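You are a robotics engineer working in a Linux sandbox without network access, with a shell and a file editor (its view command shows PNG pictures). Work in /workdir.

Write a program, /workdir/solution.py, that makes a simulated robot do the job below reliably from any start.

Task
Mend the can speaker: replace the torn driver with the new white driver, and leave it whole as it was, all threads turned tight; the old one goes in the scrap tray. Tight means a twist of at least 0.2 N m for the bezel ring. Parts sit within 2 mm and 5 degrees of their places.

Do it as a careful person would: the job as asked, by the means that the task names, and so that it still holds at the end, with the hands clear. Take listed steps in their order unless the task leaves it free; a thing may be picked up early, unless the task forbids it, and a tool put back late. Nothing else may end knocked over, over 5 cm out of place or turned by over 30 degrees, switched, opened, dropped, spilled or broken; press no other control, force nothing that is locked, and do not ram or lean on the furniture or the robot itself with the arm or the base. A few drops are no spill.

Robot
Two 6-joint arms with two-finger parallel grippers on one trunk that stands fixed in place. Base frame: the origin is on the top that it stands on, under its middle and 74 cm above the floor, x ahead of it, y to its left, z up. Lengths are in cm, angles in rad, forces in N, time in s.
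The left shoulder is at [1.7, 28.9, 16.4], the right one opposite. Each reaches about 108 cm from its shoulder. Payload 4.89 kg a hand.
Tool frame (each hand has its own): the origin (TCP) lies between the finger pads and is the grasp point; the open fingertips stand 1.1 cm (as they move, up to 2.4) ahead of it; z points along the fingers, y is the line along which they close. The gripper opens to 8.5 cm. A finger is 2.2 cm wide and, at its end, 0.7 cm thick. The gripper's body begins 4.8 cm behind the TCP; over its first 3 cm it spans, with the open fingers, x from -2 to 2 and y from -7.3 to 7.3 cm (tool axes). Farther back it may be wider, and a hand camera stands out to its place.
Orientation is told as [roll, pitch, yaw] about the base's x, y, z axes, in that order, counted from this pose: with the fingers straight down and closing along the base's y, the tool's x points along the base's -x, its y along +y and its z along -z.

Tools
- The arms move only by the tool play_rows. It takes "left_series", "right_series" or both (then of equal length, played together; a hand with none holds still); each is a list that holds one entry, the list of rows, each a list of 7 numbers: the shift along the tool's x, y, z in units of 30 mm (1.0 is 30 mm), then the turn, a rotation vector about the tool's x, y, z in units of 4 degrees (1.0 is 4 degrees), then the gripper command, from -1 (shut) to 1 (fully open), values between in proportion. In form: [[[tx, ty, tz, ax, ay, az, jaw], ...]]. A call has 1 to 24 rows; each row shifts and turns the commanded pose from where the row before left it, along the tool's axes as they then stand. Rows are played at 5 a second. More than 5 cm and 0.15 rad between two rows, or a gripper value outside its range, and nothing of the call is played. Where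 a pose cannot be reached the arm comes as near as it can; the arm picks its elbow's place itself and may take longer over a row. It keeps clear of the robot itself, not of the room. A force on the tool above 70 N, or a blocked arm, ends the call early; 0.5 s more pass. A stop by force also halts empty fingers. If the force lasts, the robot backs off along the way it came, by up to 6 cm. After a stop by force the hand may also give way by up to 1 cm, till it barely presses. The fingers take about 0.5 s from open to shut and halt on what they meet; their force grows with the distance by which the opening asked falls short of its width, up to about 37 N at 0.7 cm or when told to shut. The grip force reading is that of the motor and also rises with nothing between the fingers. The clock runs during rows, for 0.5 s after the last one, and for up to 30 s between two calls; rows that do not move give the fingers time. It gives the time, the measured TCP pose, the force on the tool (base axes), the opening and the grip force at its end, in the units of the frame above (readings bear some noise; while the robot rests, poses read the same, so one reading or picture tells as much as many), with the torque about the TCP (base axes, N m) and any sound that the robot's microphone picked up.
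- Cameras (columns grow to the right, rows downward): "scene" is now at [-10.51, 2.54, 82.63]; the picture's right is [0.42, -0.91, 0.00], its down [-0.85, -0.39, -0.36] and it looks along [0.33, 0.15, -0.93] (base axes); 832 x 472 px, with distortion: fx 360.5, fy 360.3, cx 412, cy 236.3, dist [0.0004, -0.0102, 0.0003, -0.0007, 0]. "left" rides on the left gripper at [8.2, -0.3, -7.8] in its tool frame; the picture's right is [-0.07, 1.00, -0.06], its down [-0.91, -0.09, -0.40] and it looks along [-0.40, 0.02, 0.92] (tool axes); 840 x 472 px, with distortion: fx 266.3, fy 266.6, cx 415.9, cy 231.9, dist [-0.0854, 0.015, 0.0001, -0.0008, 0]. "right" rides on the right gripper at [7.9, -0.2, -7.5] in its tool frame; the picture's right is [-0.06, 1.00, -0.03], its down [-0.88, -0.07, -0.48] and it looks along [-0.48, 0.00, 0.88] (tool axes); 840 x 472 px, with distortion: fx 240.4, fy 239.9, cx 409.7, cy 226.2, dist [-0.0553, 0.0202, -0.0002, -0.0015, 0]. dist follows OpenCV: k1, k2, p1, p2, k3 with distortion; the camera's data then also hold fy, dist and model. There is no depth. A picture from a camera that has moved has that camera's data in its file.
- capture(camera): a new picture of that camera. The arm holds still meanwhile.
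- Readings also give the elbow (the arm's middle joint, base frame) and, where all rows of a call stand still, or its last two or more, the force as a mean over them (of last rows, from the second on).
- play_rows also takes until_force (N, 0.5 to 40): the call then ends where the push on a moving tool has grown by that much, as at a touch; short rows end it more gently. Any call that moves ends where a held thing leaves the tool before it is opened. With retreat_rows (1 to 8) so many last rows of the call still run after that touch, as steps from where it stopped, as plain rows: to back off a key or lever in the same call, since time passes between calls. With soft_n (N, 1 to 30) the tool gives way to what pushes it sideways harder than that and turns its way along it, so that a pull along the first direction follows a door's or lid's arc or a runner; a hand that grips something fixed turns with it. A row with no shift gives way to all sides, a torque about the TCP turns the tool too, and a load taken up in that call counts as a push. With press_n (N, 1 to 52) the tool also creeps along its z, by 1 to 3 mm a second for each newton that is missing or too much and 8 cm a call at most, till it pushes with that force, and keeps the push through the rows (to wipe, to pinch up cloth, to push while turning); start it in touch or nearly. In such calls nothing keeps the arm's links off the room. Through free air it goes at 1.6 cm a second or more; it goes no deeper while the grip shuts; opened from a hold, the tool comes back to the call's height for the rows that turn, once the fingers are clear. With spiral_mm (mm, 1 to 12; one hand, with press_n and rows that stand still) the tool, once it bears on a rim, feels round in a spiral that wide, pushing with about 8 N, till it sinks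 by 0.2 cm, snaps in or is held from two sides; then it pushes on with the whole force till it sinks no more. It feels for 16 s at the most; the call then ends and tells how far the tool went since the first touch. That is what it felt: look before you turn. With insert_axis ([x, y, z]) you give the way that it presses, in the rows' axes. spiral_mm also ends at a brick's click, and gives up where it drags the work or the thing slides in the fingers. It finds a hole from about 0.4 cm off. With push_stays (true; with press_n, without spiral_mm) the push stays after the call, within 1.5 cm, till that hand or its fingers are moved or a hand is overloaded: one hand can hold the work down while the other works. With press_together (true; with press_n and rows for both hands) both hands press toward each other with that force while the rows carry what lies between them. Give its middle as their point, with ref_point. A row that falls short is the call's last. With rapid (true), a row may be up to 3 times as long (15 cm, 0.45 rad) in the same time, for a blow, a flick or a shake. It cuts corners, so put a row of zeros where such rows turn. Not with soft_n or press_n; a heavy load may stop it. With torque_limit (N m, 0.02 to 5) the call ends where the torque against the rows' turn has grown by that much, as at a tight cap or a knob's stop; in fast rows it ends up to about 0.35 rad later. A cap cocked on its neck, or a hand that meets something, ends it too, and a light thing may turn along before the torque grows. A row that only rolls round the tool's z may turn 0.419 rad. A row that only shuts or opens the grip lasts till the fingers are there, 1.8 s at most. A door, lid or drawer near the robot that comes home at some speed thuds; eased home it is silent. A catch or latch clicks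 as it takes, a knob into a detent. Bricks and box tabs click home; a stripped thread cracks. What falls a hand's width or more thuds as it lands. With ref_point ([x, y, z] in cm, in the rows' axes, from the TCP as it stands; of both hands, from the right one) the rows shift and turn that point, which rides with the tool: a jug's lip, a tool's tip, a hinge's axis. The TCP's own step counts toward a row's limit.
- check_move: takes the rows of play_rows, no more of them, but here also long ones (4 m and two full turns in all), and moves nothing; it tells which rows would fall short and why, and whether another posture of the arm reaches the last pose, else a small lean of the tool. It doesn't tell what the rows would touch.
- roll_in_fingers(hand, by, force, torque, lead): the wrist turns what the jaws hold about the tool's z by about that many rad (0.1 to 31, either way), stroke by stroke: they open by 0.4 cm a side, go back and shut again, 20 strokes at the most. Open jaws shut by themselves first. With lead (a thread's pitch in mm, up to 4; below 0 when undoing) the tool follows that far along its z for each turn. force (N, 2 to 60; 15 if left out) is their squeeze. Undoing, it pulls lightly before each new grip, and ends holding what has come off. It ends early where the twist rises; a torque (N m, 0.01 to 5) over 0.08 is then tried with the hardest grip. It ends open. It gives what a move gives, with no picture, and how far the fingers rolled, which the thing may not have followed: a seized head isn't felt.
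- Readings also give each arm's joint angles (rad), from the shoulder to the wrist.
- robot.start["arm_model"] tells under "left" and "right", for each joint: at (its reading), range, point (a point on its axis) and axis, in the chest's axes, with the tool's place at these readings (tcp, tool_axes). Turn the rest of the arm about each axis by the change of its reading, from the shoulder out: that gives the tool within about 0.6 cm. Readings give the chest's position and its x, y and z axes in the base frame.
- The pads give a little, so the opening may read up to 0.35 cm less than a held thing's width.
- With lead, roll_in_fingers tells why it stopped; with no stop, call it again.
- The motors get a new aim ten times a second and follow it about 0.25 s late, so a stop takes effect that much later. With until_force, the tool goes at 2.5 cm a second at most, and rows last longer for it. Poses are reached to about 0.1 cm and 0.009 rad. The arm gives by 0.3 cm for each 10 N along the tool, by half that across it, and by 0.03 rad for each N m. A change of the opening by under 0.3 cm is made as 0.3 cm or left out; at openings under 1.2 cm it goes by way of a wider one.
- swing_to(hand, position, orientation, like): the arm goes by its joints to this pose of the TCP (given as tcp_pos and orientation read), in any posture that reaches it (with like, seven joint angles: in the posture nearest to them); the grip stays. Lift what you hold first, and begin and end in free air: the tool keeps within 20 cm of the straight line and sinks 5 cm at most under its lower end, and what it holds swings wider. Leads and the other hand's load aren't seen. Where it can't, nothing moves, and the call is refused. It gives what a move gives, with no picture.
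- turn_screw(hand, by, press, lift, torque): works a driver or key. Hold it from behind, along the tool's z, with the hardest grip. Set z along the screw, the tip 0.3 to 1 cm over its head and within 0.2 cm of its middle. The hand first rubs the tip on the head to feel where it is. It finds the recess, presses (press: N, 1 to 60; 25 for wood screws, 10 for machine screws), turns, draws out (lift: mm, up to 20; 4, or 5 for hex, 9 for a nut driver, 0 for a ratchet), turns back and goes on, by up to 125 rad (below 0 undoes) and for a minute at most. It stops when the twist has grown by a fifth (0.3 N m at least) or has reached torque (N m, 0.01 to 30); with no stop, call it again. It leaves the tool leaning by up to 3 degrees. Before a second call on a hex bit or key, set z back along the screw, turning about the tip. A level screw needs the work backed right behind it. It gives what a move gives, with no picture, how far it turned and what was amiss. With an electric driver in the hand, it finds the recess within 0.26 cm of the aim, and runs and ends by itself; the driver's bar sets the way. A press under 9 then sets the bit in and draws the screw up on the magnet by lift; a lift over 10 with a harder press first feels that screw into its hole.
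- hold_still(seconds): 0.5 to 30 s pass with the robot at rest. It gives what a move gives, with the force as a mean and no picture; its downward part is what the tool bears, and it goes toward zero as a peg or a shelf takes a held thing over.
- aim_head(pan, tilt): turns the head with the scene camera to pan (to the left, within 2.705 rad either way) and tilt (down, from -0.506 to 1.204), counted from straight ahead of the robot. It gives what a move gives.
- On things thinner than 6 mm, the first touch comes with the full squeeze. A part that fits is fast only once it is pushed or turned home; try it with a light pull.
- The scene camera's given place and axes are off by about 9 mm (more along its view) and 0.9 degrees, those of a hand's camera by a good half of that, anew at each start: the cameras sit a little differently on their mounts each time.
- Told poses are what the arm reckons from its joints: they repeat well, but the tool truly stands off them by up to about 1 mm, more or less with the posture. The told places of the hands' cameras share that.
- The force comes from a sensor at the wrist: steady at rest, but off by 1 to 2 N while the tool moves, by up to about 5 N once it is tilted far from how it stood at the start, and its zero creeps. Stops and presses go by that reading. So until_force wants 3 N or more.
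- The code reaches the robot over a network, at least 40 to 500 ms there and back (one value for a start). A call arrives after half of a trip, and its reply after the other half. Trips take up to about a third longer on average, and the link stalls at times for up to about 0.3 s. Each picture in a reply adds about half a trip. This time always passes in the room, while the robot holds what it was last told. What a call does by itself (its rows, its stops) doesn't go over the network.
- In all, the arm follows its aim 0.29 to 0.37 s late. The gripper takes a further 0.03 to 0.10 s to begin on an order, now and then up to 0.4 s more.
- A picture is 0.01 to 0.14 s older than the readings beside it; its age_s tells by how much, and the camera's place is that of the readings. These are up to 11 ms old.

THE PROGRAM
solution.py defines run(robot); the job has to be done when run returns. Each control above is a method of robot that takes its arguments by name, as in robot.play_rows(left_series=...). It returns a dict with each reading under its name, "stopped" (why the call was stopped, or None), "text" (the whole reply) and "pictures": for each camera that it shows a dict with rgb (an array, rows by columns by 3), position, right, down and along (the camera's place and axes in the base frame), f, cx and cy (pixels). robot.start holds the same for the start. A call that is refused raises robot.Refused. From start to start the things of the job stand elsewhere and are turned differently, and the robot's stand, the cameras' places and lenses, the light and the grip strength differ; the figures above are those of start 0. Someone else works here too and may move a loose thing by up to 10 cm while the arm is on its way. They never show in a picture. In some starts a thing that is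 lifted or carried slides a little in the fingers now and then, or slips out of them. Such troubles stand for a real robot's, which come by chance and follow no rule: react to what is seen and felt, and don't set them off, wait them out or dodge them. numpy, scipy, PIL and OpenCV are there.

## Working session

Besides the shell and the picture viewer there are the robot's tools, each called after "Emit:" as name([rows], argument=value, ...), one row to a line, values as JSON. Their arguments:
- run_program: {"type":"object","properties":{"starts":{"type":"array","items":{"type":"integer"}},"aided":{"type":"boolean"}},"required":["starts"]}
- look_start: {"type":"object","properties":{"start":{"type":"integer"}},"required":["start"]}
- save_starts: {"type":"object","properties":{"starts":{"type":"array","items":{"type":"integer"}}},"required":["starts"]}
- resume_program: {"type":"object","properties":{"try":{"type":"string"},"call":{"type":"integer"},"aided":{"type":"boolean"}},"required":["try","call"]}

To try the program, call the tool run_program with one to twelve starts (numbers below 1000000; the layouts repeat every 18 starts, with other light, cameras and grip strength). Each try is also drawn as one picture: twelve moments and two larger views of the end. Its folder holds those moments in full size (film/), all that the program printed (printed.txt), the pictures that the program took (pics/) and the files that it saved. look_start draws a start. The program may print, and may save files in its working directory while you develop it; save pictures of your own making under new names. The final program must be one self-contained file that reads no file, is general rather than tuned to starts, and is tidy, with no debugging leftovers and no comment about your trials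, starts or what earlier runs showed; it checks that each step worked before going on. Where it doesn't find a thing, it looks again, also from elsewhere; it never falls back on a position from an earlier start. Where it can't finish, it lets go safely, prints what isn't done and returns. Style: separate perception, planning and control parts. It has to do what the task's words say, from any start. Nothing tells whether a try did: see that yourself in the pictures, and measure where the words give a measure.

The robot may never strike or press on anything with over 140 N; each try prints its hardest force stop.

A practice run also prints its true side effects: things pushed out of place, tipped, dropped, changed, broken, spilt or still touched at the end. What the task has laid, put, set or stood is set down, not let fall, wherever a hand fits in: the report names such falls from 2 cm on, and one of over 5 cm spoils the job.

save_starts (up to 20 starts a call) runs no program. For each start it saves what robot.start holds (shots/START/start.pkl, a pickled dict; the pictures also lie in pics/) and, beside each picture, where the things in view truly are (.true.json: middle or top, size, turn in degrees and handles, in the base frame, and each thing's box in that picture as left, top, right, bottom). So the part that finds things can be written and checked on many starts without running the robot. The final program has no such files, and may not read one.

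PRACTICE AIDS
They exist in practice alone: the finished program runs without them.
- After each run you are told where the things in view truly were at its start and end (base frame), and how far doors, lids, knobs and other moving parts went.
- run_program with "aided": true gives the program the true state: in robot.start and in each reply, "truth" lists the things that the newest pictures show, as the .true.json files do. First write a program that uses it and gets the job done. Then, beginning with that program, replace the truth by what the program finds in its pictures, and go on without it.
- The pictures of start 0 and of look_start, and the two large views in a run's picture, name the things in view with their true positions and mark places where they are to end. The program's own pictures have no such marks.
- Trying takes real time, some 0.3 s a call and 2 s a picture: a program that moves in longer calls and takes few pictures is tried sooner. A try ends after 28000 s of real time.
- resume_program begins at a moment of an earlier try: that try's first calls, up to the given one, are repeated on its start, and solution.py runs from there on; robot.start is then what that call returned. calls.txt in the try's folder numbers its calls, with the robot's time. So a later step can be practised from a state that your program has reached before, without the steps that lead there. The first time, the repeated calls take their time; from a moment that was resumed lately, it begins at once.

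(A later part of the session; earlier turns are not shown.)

```bash
cd /workdir && cat src/4_plan.py src/4b_grasp.py
```

```text
# ======================================================================================
# Planning
# ======================================================================================

ROOM = Box(np.array([9.0, 0.0, 50.0]), np.array([41.0, 56.0, 100.0]))
REST = {side: mirrored(side, (30, 16, 36, 0, 0.5)) for side in SIDES}
REST_PAN = joint_angles("left", REST["left"][None])[0, 0]
LEFT_ASIDES = ((7, 5, 60, -1.2, 0), (24, 42, 70, 1.8, 0.3))
LEFT_OUTLOOKS = ((24, 4, 30, -0.6, 0.4), (30, 26, 31, 0.3, 0.4), (36, 12, 34, 0, 0))
OUTLOOKS = [(side, mirrored(side, pose)) for pose in LEFT_OUTLOOKS for side in SIDES]
TRAVEL_GAP, GRASP_GAP = 1.5, 0.55
ROOMIEST_X = 22.0
YAWS = np.arange(-180, 180, 5) * DEG
HOLDING_TILTS = np.array([68, 63, 58]) * DEG
TURNING_TILT, MOST_TILT_OFF_CAN, MOST_TILT_ONTO_CAN = -20 * DEG, 14 * DEG, 40 * DEG


@dataclass
class Space:
    """What one hand has to keep clear of."""
    side: str
    table: float
    solids: list
    other: Hand
    snags: list

    def gaps(self, poses, hand):
        """Clearance of the arm from each obstacle (columns) at each pose (rows)."""
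        poses = np.atleast_2d(poses)
        joints = joint_angles(self.side, poses)
        valid = np.all((joints > JOINT_RANGE[:, 0]) & (joints < JOINT_RANGE[:, 1]), axis=1)
        valid &= self.can_swing_to(joints[:, 0])
        result = np.full((len(poses), len(self.solids) + len(MAST) + 5), -np.inf)
        others, other_radii = arm_balls(OTHER[self.side], self.other.pose[None], self.other.balls())
        other_radii = other_radii + np.maximum.outer(hand.margins(), self.other.margins())
        for rows in np.array_split(np.flatnonzero(valid), 1 + len(poses) // 200):
            if len(rows) == 0:
                continue
            centres, radii = arm_balls(self.side, poses[rows], hand.balls())
            columns = [solid.distance(centres) for solid in (*self.solids, *MAST)]
            columns += [-ROOM.distance(centres), ball_distance(centres, others, other_radii)]
            columns = [column - radii for column in columns]
            moving = slice(LINK_BALLS[0], None)
            columns.append(centres[:, :, 2] - radii - self.table)
            columns = [column[:, moving].min(axis=1) for column in columns]
            result[rows] = np.stack([*columns, self_gap(centres, radii, hand), self.snag_gap(poses[rows])], axis=1)
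        return result

    def can_swing_to(self, pans):
        """Whether the upper arm's root meets no narrow pass between rest and each angle of the first joint."""
        roots = (SHOULDER + 15 * np.cross(heading(-np.linspace(REST_PAN, pans, 8)), UP)) * MIRROR[self.side]
        gaps = np.min([solid.distance(roots) for solid in (*self.solids, *MAST)], axis=0) - LINK_RADII[2] - 1.0
        return gaps.min(axis=0) >= np.minimum(gaps[[0, -1]].min(axis=0), TRAVEL_GAP)

    def snag_gap(self, poses):
        gap = np.full(len(poses), 100.0)
        for snag in self.snags:
            if snag.side == self.side:
                gap = np.minimum(gap, pose_distance(unwound(self.side, poses), snag.pose) - 3.5)
        return gap

    def gap(self, poses, hand):
        return self.gaps(poses, hand).min(axis=1)

    def least_gap(self, stages, hand):
        """The least clearance over the stages of each of many motions; blocked ones are not followed up."""
        least = np.full(len(stages[0]), np.inf)
        for poses in stages:
            clear = least > GRASP_GAP
            if clear.any():
                least[clear] = np.minimum(least[clear], self.gap(poses[clear], hand))
        return least


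def ball_distance(points, centres, radii):
    """Distance of points (pose, point, xyz) from the nearest of the balls (pose, ball, xyz)."""
    points, centres = np.float32(points), np.float32(centres)
    squared = dot(centres, centres)[:, :, None] - 2 * centres @ points.transpose(0, 2, 1) + dot(points, points)[:, None]
    return (np.sqrt(np.abs(squared)) - np.atleast_2d(np.float32(radii)).T).min(axis=1)


def self_gap(centres, radii, hand):
    """Clearance of wrist and hand from their own arm, beyond the margins that the robot itself keeps."""
    link = np.r_[LINK_OF_BALL, np.full(len(radii) - len(LINK_OF_BALL), len(LINK_BALLS))]
    pairs = ((link >= 5, link <= 2, radii), (link == len(LINK_BALLS), np.isin(link, (1, 2, 4)), radii + hand.margins()))
    return np.min([(ball_distance(centres[:, far], centres[:, near], sizes[near]) - radii[far]).min(axis=1)
                   for far, near, sizes in pairs], axis=0)


def pose_distance(a, b):
    return np.linalg.norm((np.asarray(a) - b) * [1, 1, 1, 14, 24], axis=-1)


def poses_between(a, b):
    return np.linspace(a, b, 2 + int(pose_distance(a, b) / 0.8))


def pose_ahead(way, pose):
    """The pose a little farther along the way than the given one."""
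    poses = np.vstack(list(map(poses_between, way, way[1:])))
    return poses[min(np.argmin(pose_distance(poses, pose)) + 4, len(poses) - 1)]


class Router:
    """Finds a clear way of straight legs between two poses of one hand."""

    def __init__(self, space, hand, goal):
        self.space, self.hand = space, hand
        self.start, self.goal = unwound(space.side, np.array([hand.pose, goal]))
        self.needed = np.minimum(space.gaps([self.start, self.goal], hand).min(axis=0) - 0.1, TRAVEL_GAP)

    def is_clear(self, a, b):
        poses = poses_between(a, b)
        jumps = np.abs(np.diff(joint_angles(self.space.side, poses), axis=0))
        return bool(np.all(jumps < 0.2)) and all(np.all(self.space.gaps(some, self.hand) > self.needed)
                                                 for some in (poses[::6], poses))

    def simple_ways(self):
        yield [self.start, self.goal]
        for rise in (0, 2, 4, 7, 11, 16, 22):
            above = np.array([self.start, self.goal])
            above[:, 2] = above[:, 2].max() + rise
            yield [self.start, *above, self.goal]

    def simple_way(self):
        return next((way for way in self.simple_ways() if all(map(self.is_clear, way, way[1:]))), None)

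    def searched_way(self):
        """Grows random trees from both ends until they meet."""
        random = np.random.default_rng(0)
        yaws = (self.start[3], self.goal[3])
        low, high = [2, -35, 8, min(yaws) - 1.5, -0.5], [42, 35, 45, max(yaws) + 1.5, 1.0]
        trees = [[[self.start]], [[self.goal]]]
        for turn in range(2500):
            aim, reached = random.uniform(low, high), []
            for tree, stride in ((trees[turn % 2], random.uniform(3, 20)), (trees[1 - turn % 2], np.inf)):
                branch = min(tree, key=lambda way: pose_distance(way[-1], aim))
                aim = branch[-1] + (aim - branch[-1]) * min(1, stride / pose_distance(branch[-1], aim))
                if not self.is_clear(branch[-1], aim):
                    break
                tree.append(branch + [aim])
                reached.append(aim)
            if len(reached) == 2:
                return trees[0][-1] + trees[1][-1][-2::-1]
        raise Blocked(self.space.side, self.goal, "there is no clear way")

    def shortened(self, way):
        result, here = [way[0]], 0
        while here < len(way) - 1:
            here = next((to for to in range(len(way) - 1, here + 1, -1) if self.is_clear(way[here], way[to])), here + 1)
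            result.append(way[here])
        return result

    def way(self):
        if not np.all(np.isfinite(self.needed)):
            raise Failure(f"a pose is out of the {self.space.side} arm's reach")
        return self.simple_way() or self.shortened(self.searched_way())


def plan_aside(world, side):
    """Where a hand can wait to leave more room to the other than it does at rest."""
    space = Space(side, world.table, world.solids(), Hand(REST[OTHER[side]]), [])
    for pose in (mirrored(side, pose) for pose in LEFT_ASIDES):
        if space.gap(np.linspace(REST[side], pose, 12), Hand(pose)).min() > 1.0:
            return pose
    return REST[side]


def turn_at(shape, place, yaws):
    return shape.turn * np.cos(yaws - place[3]) if shape.lean else shape.turn


def grasp_poses(part, place, yaws, tilt):
    """Poses in which the pads lie on the part and the fingertips stay above what is under it.

    The tilt is that in which the hand will set the part down.  A lying part is taken across its axis.
    """
    if part.lean:
        square = place[3] + np.pi * np.round((yaws - place[3]) / np.pi)
        yaws = np.clip(yaws, square - 10 * DEG, square + 10 * DEG)
    scale, tilt = place[4], tilt + turn_at(part, place, yaws)
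    room = (part.grip_height - part.tip_height) * scale - 1.1 * abs(np.sin(tilt))
    ahead = fingertip_reach(2 * part.radius * scale) - np.clip(room / np.cos(tilt), 0.35, 1.1)
    poses = np.stack(np.broadcast_arrays(*place[:3] + part.grip_height * scale * UP, yaws, tilt), axis=-1)
    return shifted(poses, -ahead[..., None] * tool_axes(poses)[..., 2])


def ways_to_take(shape, place):
    """Shapes and places under which a toppled part can be taken: to be turned, as it lies, or from front and back."""
    unturned = replace(shape, turn=0.0, tilts=TILTS)
    ways = [(shape, place), (unturned, place)]
    if shape.lean:
        middle = shifted(place, -0.67 * heading(place[3]))
        ways.append((replace(unturned, grip_height=1.3, headroom=5.0), middle + [0, 0, 0, np.pi / 2, 0]))
    return ways


def righted(pose, part, shape, place):
    """The pose of a hand that took a part in this shape, once it has turned it to be set down there."""
    pivot = (place[:3] + shape.grip_height * place[4] * UP - pose[:3]) @ tool_axes(pose)
    upright = np.r_[place[:3], pose[3], pose[4] - turn_at(shape, place, pose[3])]
    return shifted(upright, part.grip_height * place[4] * UP - tool_axes(upright) @ pivot)


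def approach(part, poses):
    """The way in to a grasp: a pose to look from, one just clear of the part, and the grasp."""
    near = shifted(poses, part.headroom * UP)
    return [shifted(near, 2.2 * UP + 2.5 * heading(poses[..., 3])), near, poses]


def clear_opening(part, scale):
    return 2 * part.radius * scale + 1.3


def load_balls(shape, place, pose):
    """Balls in the tool frame that cover a round thing held in the given pose, with room for it to slide."""
    ring = (shape.radius * place[4] - 0.7) * heading(np.arange(8) * np.pi / 4)
    heights = {0.7, min(0.7, TRAVEL_GAP + 0.4 - shape.slide), shape.height * place[4] - 0.7}
    points = np.vstack([ring + height * UP for height in heights])
    return np.c_[(place[:3] + points - pose[:3]) @ tool_axes(pose), np.full(len(points), 0.9)]


@dataclass
class Carry:
    """How one hand takes a part and where it leaves it, while the other waits in the idle pose."""
    side: str
    idle: np.ndarray
    tilt: float
    target: np.ndarray
    cost: float
    yaw_from: float
    yaw_to: float


def tilts_for(world, part):
    return [tilt for tilt in world.shape(part).tilts if part not in world.stack or abs(tilt) <= MOST_TILT_OFF_CAN]


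def grasps(world, part, side, idle, tilt):
    """The yaws under which a hand can take the part or leave it where it is, and how cramped each is."""
    thing = CAN if part is CAN_FOOT else part
    place = world.place(thing)
    solids = world.solids(without=[world.support(place), thing])
    space = Space(side, world.standing(place)[2] - 0.6, solids, Hand(idle), world.snags)
    hand, shape = Hand(REST[side], clear_opening(part, world.scale)), world.shape(part)
    lookout, near, grasp = approach(shape, grasp_poses(shape, place, YAWS, tilt))
    gaps = space.least_gap([grasp, lookout, near, (near + grasp) / 2], hand)
    return unwound(side, grasp[gaps > GRASP_GAP])[:, 3], 1 / np.minimum(gaps[gaps > GRASP_GAP], 2.5)


def best_yaws(takes, leaves, turn=None):
    """The cheapest pair of grasps as cost and yaws; if a turn is given, the hand has to make it between them."""
    (yaws_from, costs_from), (yaws_to, costs_to) = takes, leaves
    turns = yaws_to - yaws_from[:, None]
    costs = (costs_from + 0.15 * np.abs(yaws_from))[:, None] + costs_to + 0.3 * np.abs(turns)
    if costs.size == 0:
        return np.inf, 0.0, 0.0
    if turn is not None:
        costs[np.abs(turns - turn) > 11 * DEG] = np.inf
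    i, j = np.unravel_index(np.argmin(costs), costs.shape)
    return costs[i, j], yaws_from[i], yaws_to[j]


def plan_carry(world, part, targets, held=None, most_tilt=np.inf):
    """The easiest way to bring the part to one of the targets, which come in order of preference."""
    @cache
    def takes(side, aside, tilt):
        return (held.pose[3:4], np.array([0.4])) if held else grasps(world, part, side, idles[side][aside], tilt)

    tilts = [tilt for tilt in tilts_for(world, part) if abs(tilt) <= most_tilt]
    sides, tilts, source = ([held.side], held.pose[4:], held.place) if held else (SIDES, tilts, world.place(part))
    idles = {side: (REST[OTHER[side]], plan_aside(world, OTHER[side])) for side in sides}
    options = [(0.05 * rank + 4 * abs(tilt) + 0.7 * aside, target, side, tilt, aside)
               for (rank, target), side, tilt, aside in product(enumerate(targets), sides, tilts, (False, True))]
    best, least = None, np.inf
    for bother, target, side, tilt, aside in sorted(options, key=lambda option: option[0]):
        if bother + 1.0 < least and len(takes(side, aside, tilt)[0]):
            leaves = grasps(world.moved(part, target), part, side, idles[side][aside], tilt)
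            cost, *yaws = best_yaws(takes(side, aside, tilt), leaves, target[3] - source[3] if part is CAN else None)
            if bother + cost < least:
                least = bother + cost
                best = Carry(side, idles[side][aside], tilt, target, least, *yaws)
    return best


def hindrance(world, part):
    """The thing that has to give way before a hand can take the part, if there is one."""
    neighbours = [thing for thing in (*PARTS, CAN) if thing not in (part, world.support(world.place(part)))]
    for thing in (None, *neighbours):
        rest = replace(world, places={other: place for other, place in world.places.items() if other is not thing})
        if any(len(grasps(rest, part, side, idle, tilt)[0]) for tilt, side in product(tilts_for(world, part), SIDES)
               for idle in (REST[OTHER[side]], plan_aside(rest, OTHER[side]))):
            return thing
    return None


def free_spots(world, part, near, gap):
    """Places on the bare table or well inside the board where the part can stand, nearest first."""
    points = np.array([17.0, 0.0, world.table + 0.3]) + lattice([16, 28, 0], np.array([2.0, 2.0, 1.0]))
    radius = part.radius * world.scale
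    free = world.edge_distance(points) > radius + 2.5
    for solid in (*MAST, *world.solids(without=(part, BOARD))):
        free &= solid.distance(points) > radius + gap
    if BOARD in world.places:
        board = BOARD.solid(world.places[BOARD])
        free &= np.abs(replace(board, half=board.half + 20 * UP).distance(points)) > radius + 0.8
    order = np.argsort(distance(points[free], near))
    return [world.standing(point) for point in points[free][order]]


def tray_spots(world):
    tray = world.places[TRAY]
    return [world.standing(tray[:3] + along * heading(tray[3])) for along in (0, -1.2, 1.2, -2.4, 2.4)]


@dataclass
class Vise:
    """One hand holds the can from the side while the other turns the ring between two yaws."""
    holder: str
    tilt: float
    yaw: float
    low: float
    high: float
    cost: float


def longest_run(flags):
    """First and last index of the longest run of true flags."""
    bounds = np.flatnonzero(np.diff(np.r_[False, flags, False])).reshape(-1, 2)
    first, end = max(bounds, key=lambda run: run[1] - run[0], default=(0, 1))
    return [first, end - 1]


def plan_vise(world):
    options = []
    for holder in SIDES:
        for tilt in HOLDING_TILTS:
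            for yaw, cost in zip(*grasps(world, CAN_FOOT, holder, REST[OTHER[holder]], tilt)):
                hold = Hand(grasp_poses(CAN_FOOT, world.place(CAN), yaw, tilt), 2 * CAN.radius * world.scale)
                space = Space(OTHER[holder], world.table, world.solids(without=(CAN,)), hold, world.snags)
                poses = grasp_poses(RING, world.seat(RING), yaw + np.arange(-45, 46, 5) * DEG, TURNING_TILT)
                hand = Hand(poses[0], clear_opening(RING, world.scale))
                near = approach(RING, poses)[1]
                gaps = space.least_gap([poses, near, shifted(near, RING.slide * UP)], hand)
                low, high = poses[longest_run(gaps > GRASP_GAP), 3]
                if high - low > 39 * DEG:
                    options.append(Vise(holder, tilt, yaw, low, high, cost + 2 / (high - low)))
    return min(options, key=lambda vise: vise.cost, default=None)


def plan_feeling(world):
    """How a hand comes straight down on the can."""
    seat = world.seat(GRILLE)
    return plan_carry(world.moved(GRILLE, seat), GRILLE, [seat], most_tilt=0.0)


def work_cost(world):
    """How cramped the work on the can is where it stands."""
    vise = plan_vise(world)
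    if vise is None or plan_feeling(world) is None:
        return np.inf
    carry = plan_carry(replace(world, stack=[TORN_DRIVER]), TORN_DRIVER, tray_spots(world))
    return vise.cost + (0.2 * carry.cost if carry else 0.7)


def plan_work_spot(world):
    """The carry that brings the can to a spot with more room for both hands, if that is worth it."""
    here = world.place(CAN)
    best, least = None, work_cost(world)
    for spot in free_spots(world, CAN, here, 1.5):
        trouble = 0.5 + 0.07 * distance(spot, here)
        if trouble + 2.2 > least:
            break
        cost = trouble + work_cost(world.moved(CAN, spot))
        carry = cost < least and plan_carry(world, CAN, [spot])
        if carry:
            best, least = carry, cost
    return best


def plan_viewpoints(space, hand, point, count):
    """Poses that show a point to the hand's camera in ways as unlike as there is room for."""
    turns = np.array([[*point, yaw, tilt] for yaw in np.arange(-75, 76, 15) * DEG for tilt in (-0.3, 0.2, 0.7)])
    near, far = [[1.5, 0, 5], [5, -6, 6], [5, 6, 6], [9, 0, 5], [1, 0, 13]], [[3, -12, 12], [3, 12, 12], [0, 0, 20]]
    poses = np.vstack([shifted(turns, -tool_axes(turns) @ spot) for spot in near + far])
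    traits = np.c_[poses[:, 3:], np.repeat(near + far, len(turns), axis=0) / 9]
    novelty = np.repeat(len(near) * [9.0] + len(far) * [0.5], len(turns)) * (space.gap(poses, hand) > 2.2)
    chosen = []
    while len(chosen) < count and novelty.any():
        best = np.argmax(novelty)
        novelty[best] = 0.0
        if Router(space, hand, poses[best]).simple_way():
            chosen.append(unwound(space.side, poses[[best]])[0])
            novelty = np.minimum(novelty, np.linalg.norm(traits - traits[best], axis=1))
    return sorted(chosen, key=lambda pose: pose[3])


@dataclass
class Grip:
    """A part in a hand, given by the hand's pose and the part's place at one moment."""
    side: str
    part: Round
    pose: np.ndarray
    place: np.ndarray

    def place_at(self, pose):
        foot = pose[:3] + tool_axes(pose) @ tool_axes(self.pose).T @ (self.place[:3] - self.pose[:3])
        return np.r_[foot, self.place[3] + pose[3] - self.pose[3], self.place[4]]

    def pose_for(self, target, yaw):
        pose = np.array([0, 0, 0, yaw, self.pose[4]])
        return shifted(pose, target[:3] - self.place_at(pose)[:3])
```

```bash
cd /workdir && cat src/5_control.py src/6_skills.py
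```

```text
# ======================================================================================
# Control
# ======================================================================================

FLUSH, SLID, CAN_LIFT, RING_PULL = 0.13, 0.22, 1.7, 1.5
SEAT_SEARCH = ((0, 0), (0, 0), (0.14, 0), (-0.14, 0), (0, 0.14), (0, -0.14))


class Rig:
    """The robot's motions, touch and cameras."""

    def __init__(self, robot):
        self.robot = robot
        self.readings = dict(robot.start)
        self.asked_opening = {side: min(self.opening(side), FULL_OPENING) for side in SIDES}

    def frame(self, side):
        turn = Rotation.from_euler("xyz", self.readings[f"{side}_orientation"]).as_matrix()
        return np.array(self.readings[f"{side}_tcp_pos"], float), turn @ FINGERS_DOWN

    def pose(self, side):
        point, axes = self.frame(side)
        pose = np.r_[point, np.arctan2(-axes[0, 1], axes[1, 1]), np.arctan2(axes[2, 0], -axes[2, 2])]
        return unwound(side, pose[None])[0]

    def opening(self, side):
        return float(self.readings[f"{side}_gripper_width"])

    def is_squeezing(self, side):
        return self.opening(side) > self.asked_opening[side] + 1.5

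    def jaw(self, side):
        return 2 * self.asked_opening[side] / FULL_OPENING - 1

    def force(self, side):
        return np.array(self.readings[f"{side}_force"], float)

    def twist(self, side):
        return float(self.readings[f"{side}_moment"][2])

    def picture(self, camera):
        return self.robot.capture(camera=camera)["pictures"][camera]

    def aim_head(self, pan, tilt):
        self.readings.update(self.robot.aim_head(pan=pan, tilt=tilt))

    def play(self, side, rows, **limits):
        """Plays the rows; tells why they were stopped, or None."""
        for some in np.array_split(np.array(rows), (len(rows) + 23) // 24):
            try:
                reply = self.robot.play_rows(**{f"{side}_series": [some.tolist()]}, **limits)
            except self.robot.Refused as refusal:
                raise Failure(f"a move was refused ({refusal})") from refusal
            self.readings.update(reply)
            if reply["stopped"]:
                return reply["stopped"]
        return None

    def rows_through(self, side, poses, start=None):
        """One row for each pose, counted from the start pose or else from where the hand is."""
        point, axes = self.frame(side) if start is None else (start[:3], tool_axes(start))
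        rows = []
        for pose, next_axes in zip(poses, tool_axes(np.array(poses))):
            turn = Rotation.from_matrix(axes.T @ next_axes).as_rotvec()
            parts = 1 + int(np.linalg.norm(turn) / 0.145)
            rows += parts * [[*(pose[:3] - point) @ axes / (3 * parts), *turn / (4 * DEG * parts), self.jaw(side)]]
            point, axes = pose[:3], next_axes
        return rows

    def follow(self, side, way, step=3.0, **limits):
        """Goes along straight legs, by the given step a row, and pauses at their corners."""
        poses = []
        for a, b in zip(way, way[1:]):
            count = int(max(np.linalg.norm(b[:3] - a[:3]) / step, np.linalg.norm(b[3:] - a[3:]) / 0.13)) + 1
            poses += poses[-1:] + list(np.linspace(a, b, count + 1)[1:])
        return self.play(side, self.rows_through(side, poses), **limits)

    def move(self, side, way, step=3.0, **limits):
        """Goes from where the hand is through the given poses, and has to arrive."""
        way = unwound(side, np.array([self.pose(side), *way]))
        stopped = self.follow(side, way, step, **limits)
        if stopped or pose_distance(self.pose(side), way[-1]) > 1.5:
            raise Blocked(side, pose_ahead(way, self.pose(side)), stopped or "it fell short")

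    def settle(self, side, pose):
        for _ in range(3):
            if np.linalg.norm(self.pose(side)[:3] - pose[:3]) > 0.04:
                self.move(side, [pose])

    def rise(self, side, height, step=1.0):
        self.move(side, [shifted(self.pose(side), height * UP)], step)

    def touch(self, side, depth):
        """Sinks gently until the hand bears on something; tells its height there, or -inf."""
        start = self.pose(side)
        if not self.follow(side, [start, shifted(start, -depth * UP)], 0.18, until_force=3.5):
            return -np.inf
        self.rise(side, -0.2)
        return self.pose(side)[2]

    def grip(self, side, opening):
        """Drives the jaws toward the opening; tells the opening that they reach."""
        if abs(opening - self.asked_opening[side]) > 0.15:
            self.asked_opening[side] = opening
            self.play(side, [[0, 0, 0, 0, 0, 0, self.jaw(side)]])
        return self.opening(side)


class Worker:
    """Looks at, takes and puts the things, and keeps the model of them up to date."""

    def __init__(self, robot):
        self.rig, self.world = Rig(robot), World()
        self.mounts = {}
        self.sought = LOOSE_THINGS
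        self.held = None

    # ----- getting about -----

    def hand(self, side):
        hand = Hand(self.rig.pose(side), self.rig.opening(side))
        if self.held and self.held.side == side:
            hand.load = load_balls(self.world.shape(self.held.part), self.held.place, self.held.pose)
        return hand

    def space(self, side):
        return Space(side, self.world.table, self.world.solids(), self.hand(OTHER[side]), self.world.snags)

    def go(self, side, goal, space=None):
        if pose_distance(self.rig.pose(side), goal) > 1.0:
            way = Router(space or self.space(side), self.hand(side), goal).way()
            self.rig.move(side, way[1:], 2.0 if self.held else 4.0)

    def leave_start(self):
        """Brings both hands to rest, high above whatever may stand on the table."""
        self.rig.aim_head(0.0, 1.2)
        for side in SIDES:
            self.rig.rise(side, max(38 - self.rig.pose(side)[2], 0), 3.0)
        for side in sorted(SIDES, key=lambda side: -self.space(side).gap(REST[side], self.hand(side))[0]):
            self.go(side, REST[side], replace(self.space(side), table=30.0))

    def rest(self, first):
        for side in (first, OTHER[first]):
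            self.go(side, REST[side])
            self.rig.grip(side, FULL_OPENING)

    def back_off(self, side):
        """Opens the fingers from what they squeeze and lifts them straight up, as far as there is room."""
        if self.rig.is_squeezing(side):
            self.rig.grip(side, min(self.rig.opening(side) + 1.3, FULL_OPENING))
        hand = self.hand(side)
        poses = shifted(hand.pose, np.outer(np.arange(0, 9, 0.5), UP))
        gaps = replace(self.space(side), solids=self.world.solids(without=LOOSE_THINGS)).gap(poses, hand)
        clear = np.logical_and.accumulate((gaps > min(gaps[0] - 0.1, 1)) & (poses[:, 2] < self.world.table + 12))
        if clear.any():
            self.rig.move(side, poses[clear][-1:], 1.5)

    def withdraw(self):
        """Brings both hands to rest from wherever they are, the one that works from above first."""
        def lateness(side):
            pose = self.rig.pose(side)
            return pose[2] > 30, pose[4]

        for side in sorted(SIDES, key=lateness):
            self.back_off(side)
            self.go(side, REST[side])
            self.rig.grip(side, FULL_OPENING)

    # ----- looking and feeling -----

    def view(self, camera):
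        return View(self.rig.picture(camera), self.mounts.get(camera, np.zeros(6)))

    def views_from_elsewhere(self):
        for side, pose in OUTLOOKS:
            if self.space(side).gap(pose, self.hand(side))[0] > TRAVEL_GAP:
                self.go(side, pose)
                yield self.view(side)
                self.go(side, REST[side])

    def views_round(self, side, point):
        self.go(OTHER[side], plan_aside(self.world, OTHER[side]))
        for pose in plan_viewpoints(self.space(side), self.hand(side), point, 6):
            self.go(side, pose)
            yield self.view(side)
        self.rest(side)

    def searches(self, views, thing):
        """Ever more thorough searches; each gives a shape, and a place if it finds the thing."""
        world = self.world
        if thing is TORN_DRIVER:
            yield thing, find_in_tray(views, world)
        if thing in PARTS:
            spots = odd_spots(views, world, thing)
            yield identify(views, world, thing, spots, UNMISTAKABLE)
            yield thing, find_on_can(views, world, thing)
            for spot, side in product(spots[:2], SIDES):
                close_ups = self.views_round(side, spot[:3] + 5 * UP)
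                yield identify([*views, *close_ups], world, thing, [spot], UNMISTAKABLE)
            yield identify(views, world, thing, spots, AGREED)
        yield thing, find_on_table(views, world, thing)
        yield thing, find_on_table(views, replace(world, last_seen={}), thing)

    def find_anywhere(self, views, thing):
        for shape, place in self.searches(views, thing):
            if place is not None:
                return shape, place
        raise Failure(f"the {thing.name} is nowhere to be seen")

    def survey(self):
        """Looks over the table from the resting hands, and from elsewhere for what has strayed or is missing."""
        world, views = self.world, [self.view(side) for side in SIDES]
        gone = [thing for thing in self.sought if thing not in world.stack and not is_in_place(views, world, thing)]
        for thing in gone:
            world.lose_track_of(thing)
        world.clutter = []
        more_views = self.views_from_elsewhere()
        for thing in gone:
            strayed = thing in PARTS and thing in world.last_seen
            place = None if strayed else find_on_table(views, world, thing)
            if place is not None:
                world.note(thing, thing, place)
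            elif thing not in (BOARD, BRASS_DRIVER):
                views += more_views
                world.note(thing, *self.find_anywhere(views, thing))
            elif thing in world.last_seen:
                world.note(thing, thing, world.last_seen[thing])

    def glance(self, side):
        """Notes as clutter where one resting hand sees parts that have been moved."""
        world, views = self.world, [self.view(side)]
        for part in PARTS:
            if part in world.places and part not in world.stack and not is_in_place(views, world, part):
                place = find_on_table(views, replace(world, last_seen=world.places), part)
                world.clutter += [] if place is None else [part.solid(place)]

    def survey_room(self):
        world, views = self.world, [self.view(camera) for camera in ("scene", *SIDES)]
        leaflet = find_leaflet(views[0], views[1:], world.table)
        if leaflet is not None:
            world.places[LEAFLET] = leaflet
        self.survey()
        world.front_edge = find_front_edge(views, world)

    def sight(self, view, thing):
        """Measures from close by where the thing stands."""
        world = self.world
        thing = thing if thing in world.places else CAN
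        place = look(view, world.shape(thing), world.places[thing], free_height=thing in world.stack)
        if place is None:
            raise Missed(thing, "is not where it was")
        world.places[thing] = place

    def calibrate(self):
        """Finds how the hands' cameras sit on their mounts, and with that the table's height."""
        world = self.world
        top = world.places[CAN][:3] + SPEAKER.height * world.scale * UP
        self.mounts, sightings = {}, {}
        for side in SIDES:
            seen = [sighting(view, SPEAKER, world.places[CAN]) for view in self.views_round(side, top)]
            sightings[side] = list(filter(None, seen))
        self.mounts, top, scale = solve_mounts(sightings, top, world.scale)
        world.resize(top[2] - SPEAKER.height * scale, scale)
        world.places[CAN][:2] = top[:2]

    def hover_over(self, side, part, yaw, tilt):
        """Looks at a standing part from close by and stops just above it; tells the pose that grasps it."""
        def way_in():
            return approach(shape, grasp_poses(shape, self.world.place(part), yaw, tilt))

        shape = self.world.shape(part)
        self.rig.grip(side, clear_opening(part, self.world.scale))
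        self.go(side, way_in()[0])
        if not shape.lean:
            self.sight(self.view(side), part)
        _, near, grasp = way_in()
        self.rig.move(side, [near], 1.5)
        return grasp

    def feel_top(self, part, reach):
        """How far above its seat a part on the can stands, as the fingertips feel it."""
        world, rig, side = self.world, self.rig, reach.side
        opening = part.bore * world.scale
        self.go(OTHER[side], reach.idle)
        pose = self.hover_over(side, part, reach.yaw_from, 0.0)
        pose[2] = world.seat(part)[2] + part.height * world.scale + fingertip_reach(opening)
        rig.move(side, [shifted(pose, 2.5 * UP)], 1.0)
        rig.grip(side, opening)
        height = rig.touch(side, 3.2) - pose[2]
        rig.rise(side, 2.5)
        self.rest(side)
        return height

    # ----- taking and putting -----

    def reach_for(self, side, part, yaw, tilt):
        grasp = self.hover_over(side, part, yaw, tilt)
        self.rig.move(side, [grasp], 0.45, until_force=6.0)
        self.rig.settle(side, grasp)
        self.shut_on(side, part)

    def shut_on(self, side, part):
        shape = self.world.shape(part)
        width = 2 * (shape.grip_radius or shape.radius) * self.world.scale
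        if not (width / 2 if shape.lean else width - 0.3) < self.rig.grip(side, 0.0) < width + 0.3:
            raise Missed(part, f"is not between the {side} hand's fingers")

    def note_taken(self, side, part, place):
        self.held = Grip(side, part, righted(self.rig.pose(side), part, self.world.shape(part), place), place)
        self.world.remove(part)

    def note_loss(self):
        """Forgets the held part if it has slipped out of the fingers; tells whether it has."""
        lost = self.held is not None and not self.rig.is_squeezing(self.held.side)
        if lost:
            self.world.last_seen[self.held.part] = self.held.place_at(self.rig.pose(self.held.side))
            self.held = None
        return lost

    def take(self, carry, part):
        self.go(OTHER[carry.side], carry.idle)
        self.reach_for(carry.side, part, carry.yaw_from, carry.tilt)
        self.note_taken(carry.side, part, self.world.place(part))
        self.rig.rise(carry.side, CAN_LIFT if part is CAN else part.headroom)

    def check_grip(self, view):
        """Measures how the held part sits in the fingers."""
        grip, pose = self.held, self.rig.pose(self.held.side)
        expected = grip.place_at(pose)
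        place = look(view, grip.part, expected)
        if place is None or distance(place, expected) > SLID:
            raise Failure(f"the {grip.part.name} has slid in the fingers")
        self.held = replace(grip, pose=np.r_[pose[:4], grip.pose[4]], place=place)

    def lower(self, pose):
        """Sets the held part down from above the pose; tells how far above it the part came to rest."""
        side = self.held.side
        clearance = self.rig.pose(side)[2] - pose[2]
        self.rig.settle(side, shifted(pose, clearance * UP))
        height = self.rig.touch(side, clearance + 1.4) - pose[2]
        if not self.rig.is_squeezing(side):
            raise Failure(f"the {self.held.part.name} slipped out of the fingers")
        return height

    def let_go(self):
        """Opens the fingers and lifts them clear."""
        side, part = self.held.side, self.held.part
        self.held = None
        self.rig.rise(side, 0.1)
        self.rig.grip(side, clear_opening(part, self.world.scale))
        self.rig.rise(side, part.headroom, 1.5)

    def set_down(self, carry):
        """Puts the held part on the table or into the tray."""
        side, part = self.held.side, self.held.part
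        if carry.idle is not REST[OTHER[side]]:
            self.go(OTHER[side], carry.idle)
        pose = self.held.pose_for(carry.target, carry.yaw_to)
        self.go(side, shifted(pose, (CAN_LIFT if part is CAN else part.headroom) * UP))
        height = self.lower(pose)
        if not -1.2 < height < part.slide:
            self.world.clutter.append(part.solid(carry.target))
            self.rig.rise(side, 1.5)
            raise Failure(f"the {part.name} found no firm stand")
        place = self.held.place_at(self.rig.pose(side))
        self.world.places[part] = np.r_[place[:2], carry.target[2], place[3:]]
        self.let_go()

    def seat(self, carry):
        """Puts the held part on the can, trying a little off to the sides if it does not drop in."""
        side, part, world = self.held.side, self.held.part, self.world
        limit = 0.18 if part is GRILLE else 0.7
        for ahead, aside in SEAT_SEARCH:
            self.go(side, approach(part, self.held.pose_for(world.seat(part), carry.yaw_to))[0])
            view = self.view(side)
            self.check_grip(view)
            self.sight(view, CAN)
            target = shifted(world.seat(part), [ahead, aside] @ heading(carry.yaw_to + np.array([0, np.pi / 2])))
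            _, near, pose = approach(part, self.held.pose_for(target, carry.yaw_to))
            self.rig.move(side, [near, shifted(pose, part.height * UP)], 1.0)
            if -0.4 < self.lower(pose) < limit:
                world.stack.append(part)
                self.let_go()
                return
            self.rig.move(side, [near], 1.0)
        raise Failure(f"the {part.name} does not go into its seat")


class RingTurner:
    """Turns the bezel ring stroke by stroke while the other hand holds the can."""

    def __init__(self, worker, vise):
        self.worker, self.rig, self.world, self.vise = worker, worker.rig, worker.world, vise
        self.side = OTHER[vise.holder]
        self.opening = clear_opening(RING, self.world.scale)
        self.idle_force, self.idle_twist = np.zeros(3), 0.0

    def poses(self, yaws, lift):
        return shifted(grasp_poses(RING, self.world.seat(RING), yaws, TURNING_TILT), np.multiply.outer(lift, UP))

    def arc(self, start, end, lift, step, feed=0.0):
        yaws = np.linspace(start, end, 2 + int(abs(end - start) / step))[1:]
        return self.rig.rows_through(self.side, self.poses(yaws, lift + feed * (yaws - start)))

    def yaw(self):
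        return self.vise.yaw + (self.rig.pose(self.side)[3] - self.vise.yaw + np.pi) % (2 * np.pi) - np.pi

    def pull(self):
        return self.idle_force[2] - self.rig.force(self.side)[2]

    def twist(self):
        return self.rig.twist(self.side) - self.idle_twist

    def close_in(self):
        vise, middle = self.vise, (self.vise.low + self.vise.high) / 2
        self.worker.reach_for(vise.holder, CAN_FOOT, vise.yaw, vise.tilt)
        point, axes = self.rig.frame(vise.holder)
        self.world.places[CAN][:2] += axes[:2, 1] * ((point - self.world.places[CAN][:3])[:2] @ axes[:2, 1])
        _, near, grasp = approach(RING, self.poses(middle, 0.0))
        self.rig.grip(self.side, self.opening)
        self.worker.go(self.side, near)
        self.rig.move(self.side, [grasp], 0.45, until_force=6.0)

    def swing_open(self, yaw, lift):
        self.rig.grip(self.side, self.opening)
        if self.rig.play(self.side, self.arc(self.yaw(), yaw, lift, 8 * DEG)):
            raise Failure("the turning hand met something")

    def regrip(self, yaw, lift):
        self.swing_open(yaw, lift)
        self.idle_force, self.idle_twist = self.rig.force(self.side), self.rig.twist(self.side)
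        self.worker.shut_on(self.side, RING)

    def stroke(self, start, end, lift, step, torque):
        """Takes a new grip at the start and turns; tells by how much, and whether the ring resisted."""
        self.regrip(start, lift)
        stopped = self.rig.play(self.side, self.arc(start, end, lift, step, THREAD_LEAD), torque_limit=torque)
        return abs(self.yaw() - start), bool(stopped)

    def comes_off(self):
        """Pulls at the ring; it ends lifted if it follows, and else where it was."""
        start = self.rig.pose(self.side)
        for lift in np.linspace(0, RING_PULL, 6)[1:]:
            self.rig.move(self.side, [shifted(start, lift * UP)])
            if self.pull() > 6.0:
                self.rig.move(self.side, [start])
                return False
        return True

    def unscrew(self):
        """Ends with the ring in the turning hand and the other hand at rest."""
        turned = 0.0
        while turned < THREAD_TURN or not self.comes_off():
            if turned > 2 * THREAD_TURN:
                raise Failure("the bezel ring does not come off")
            lift = THREAD_LEAD * min(turned, THREAD_TURN)
            turned += max(self.stroke(self.vise.low, self.vise.high, lift, 6 * DEG, 1.5)[0], 0.5)
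        self.worker.note_taken(self.side, RING, shifted(self.world.seat(RING), (RING.proud + RING_PULL) * UP))
        self.rig.rise(self.side, RING.headroom + RING.slide - RING_PULL)
        self.rig.grip(self.vise.holder, clear_opening(CAN, self.world.scale))
        self.worker.go(self.vise.holder, REST[self.vise.holder])

    def firm_up(self, lift):
        """Turns on in small steps; tells whether the ring comes to bear well over the twist asked for."""
        if self.yaw() - self.vise.low < 36 * DEG:
            self.regrip(self.vise.high, lift)
        before, after = self.poses(np.array([0, -2 * DEG]), 0.0)
        firm_steps = 0
        for _ in range(18):
            self.rig.play(self.side, self.rig.rows_through(self.side, np.linspace(before, after, 4)[1:], before))
            firm_steps += self.twist() > 1.5 * TIGHT
            if self.twist() > 2.75 * TIGHT or firm_steps == 7:
                return True
        return False

    def tighten(self):
        """Tells whether the ring got tight."""
        turned, tight = 0.0, False
        while turned < 2 * THREAD_TURN and not tight:
            lift = THREAD_LEAD * max(THREAD_TURN - turned, 0.0)
            angle, resisted = self.stroke(self.vise.high, self.vise.low, lift, 5 * DEG, TIGHT)
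            turned += max(angle, 1.0 if resisted else 0.5)
            tight = resisted and self.firm_up(lift)
        self.swing_open((self.vise.low + self.vise.high) / 2, 0.0)
        return tight
```

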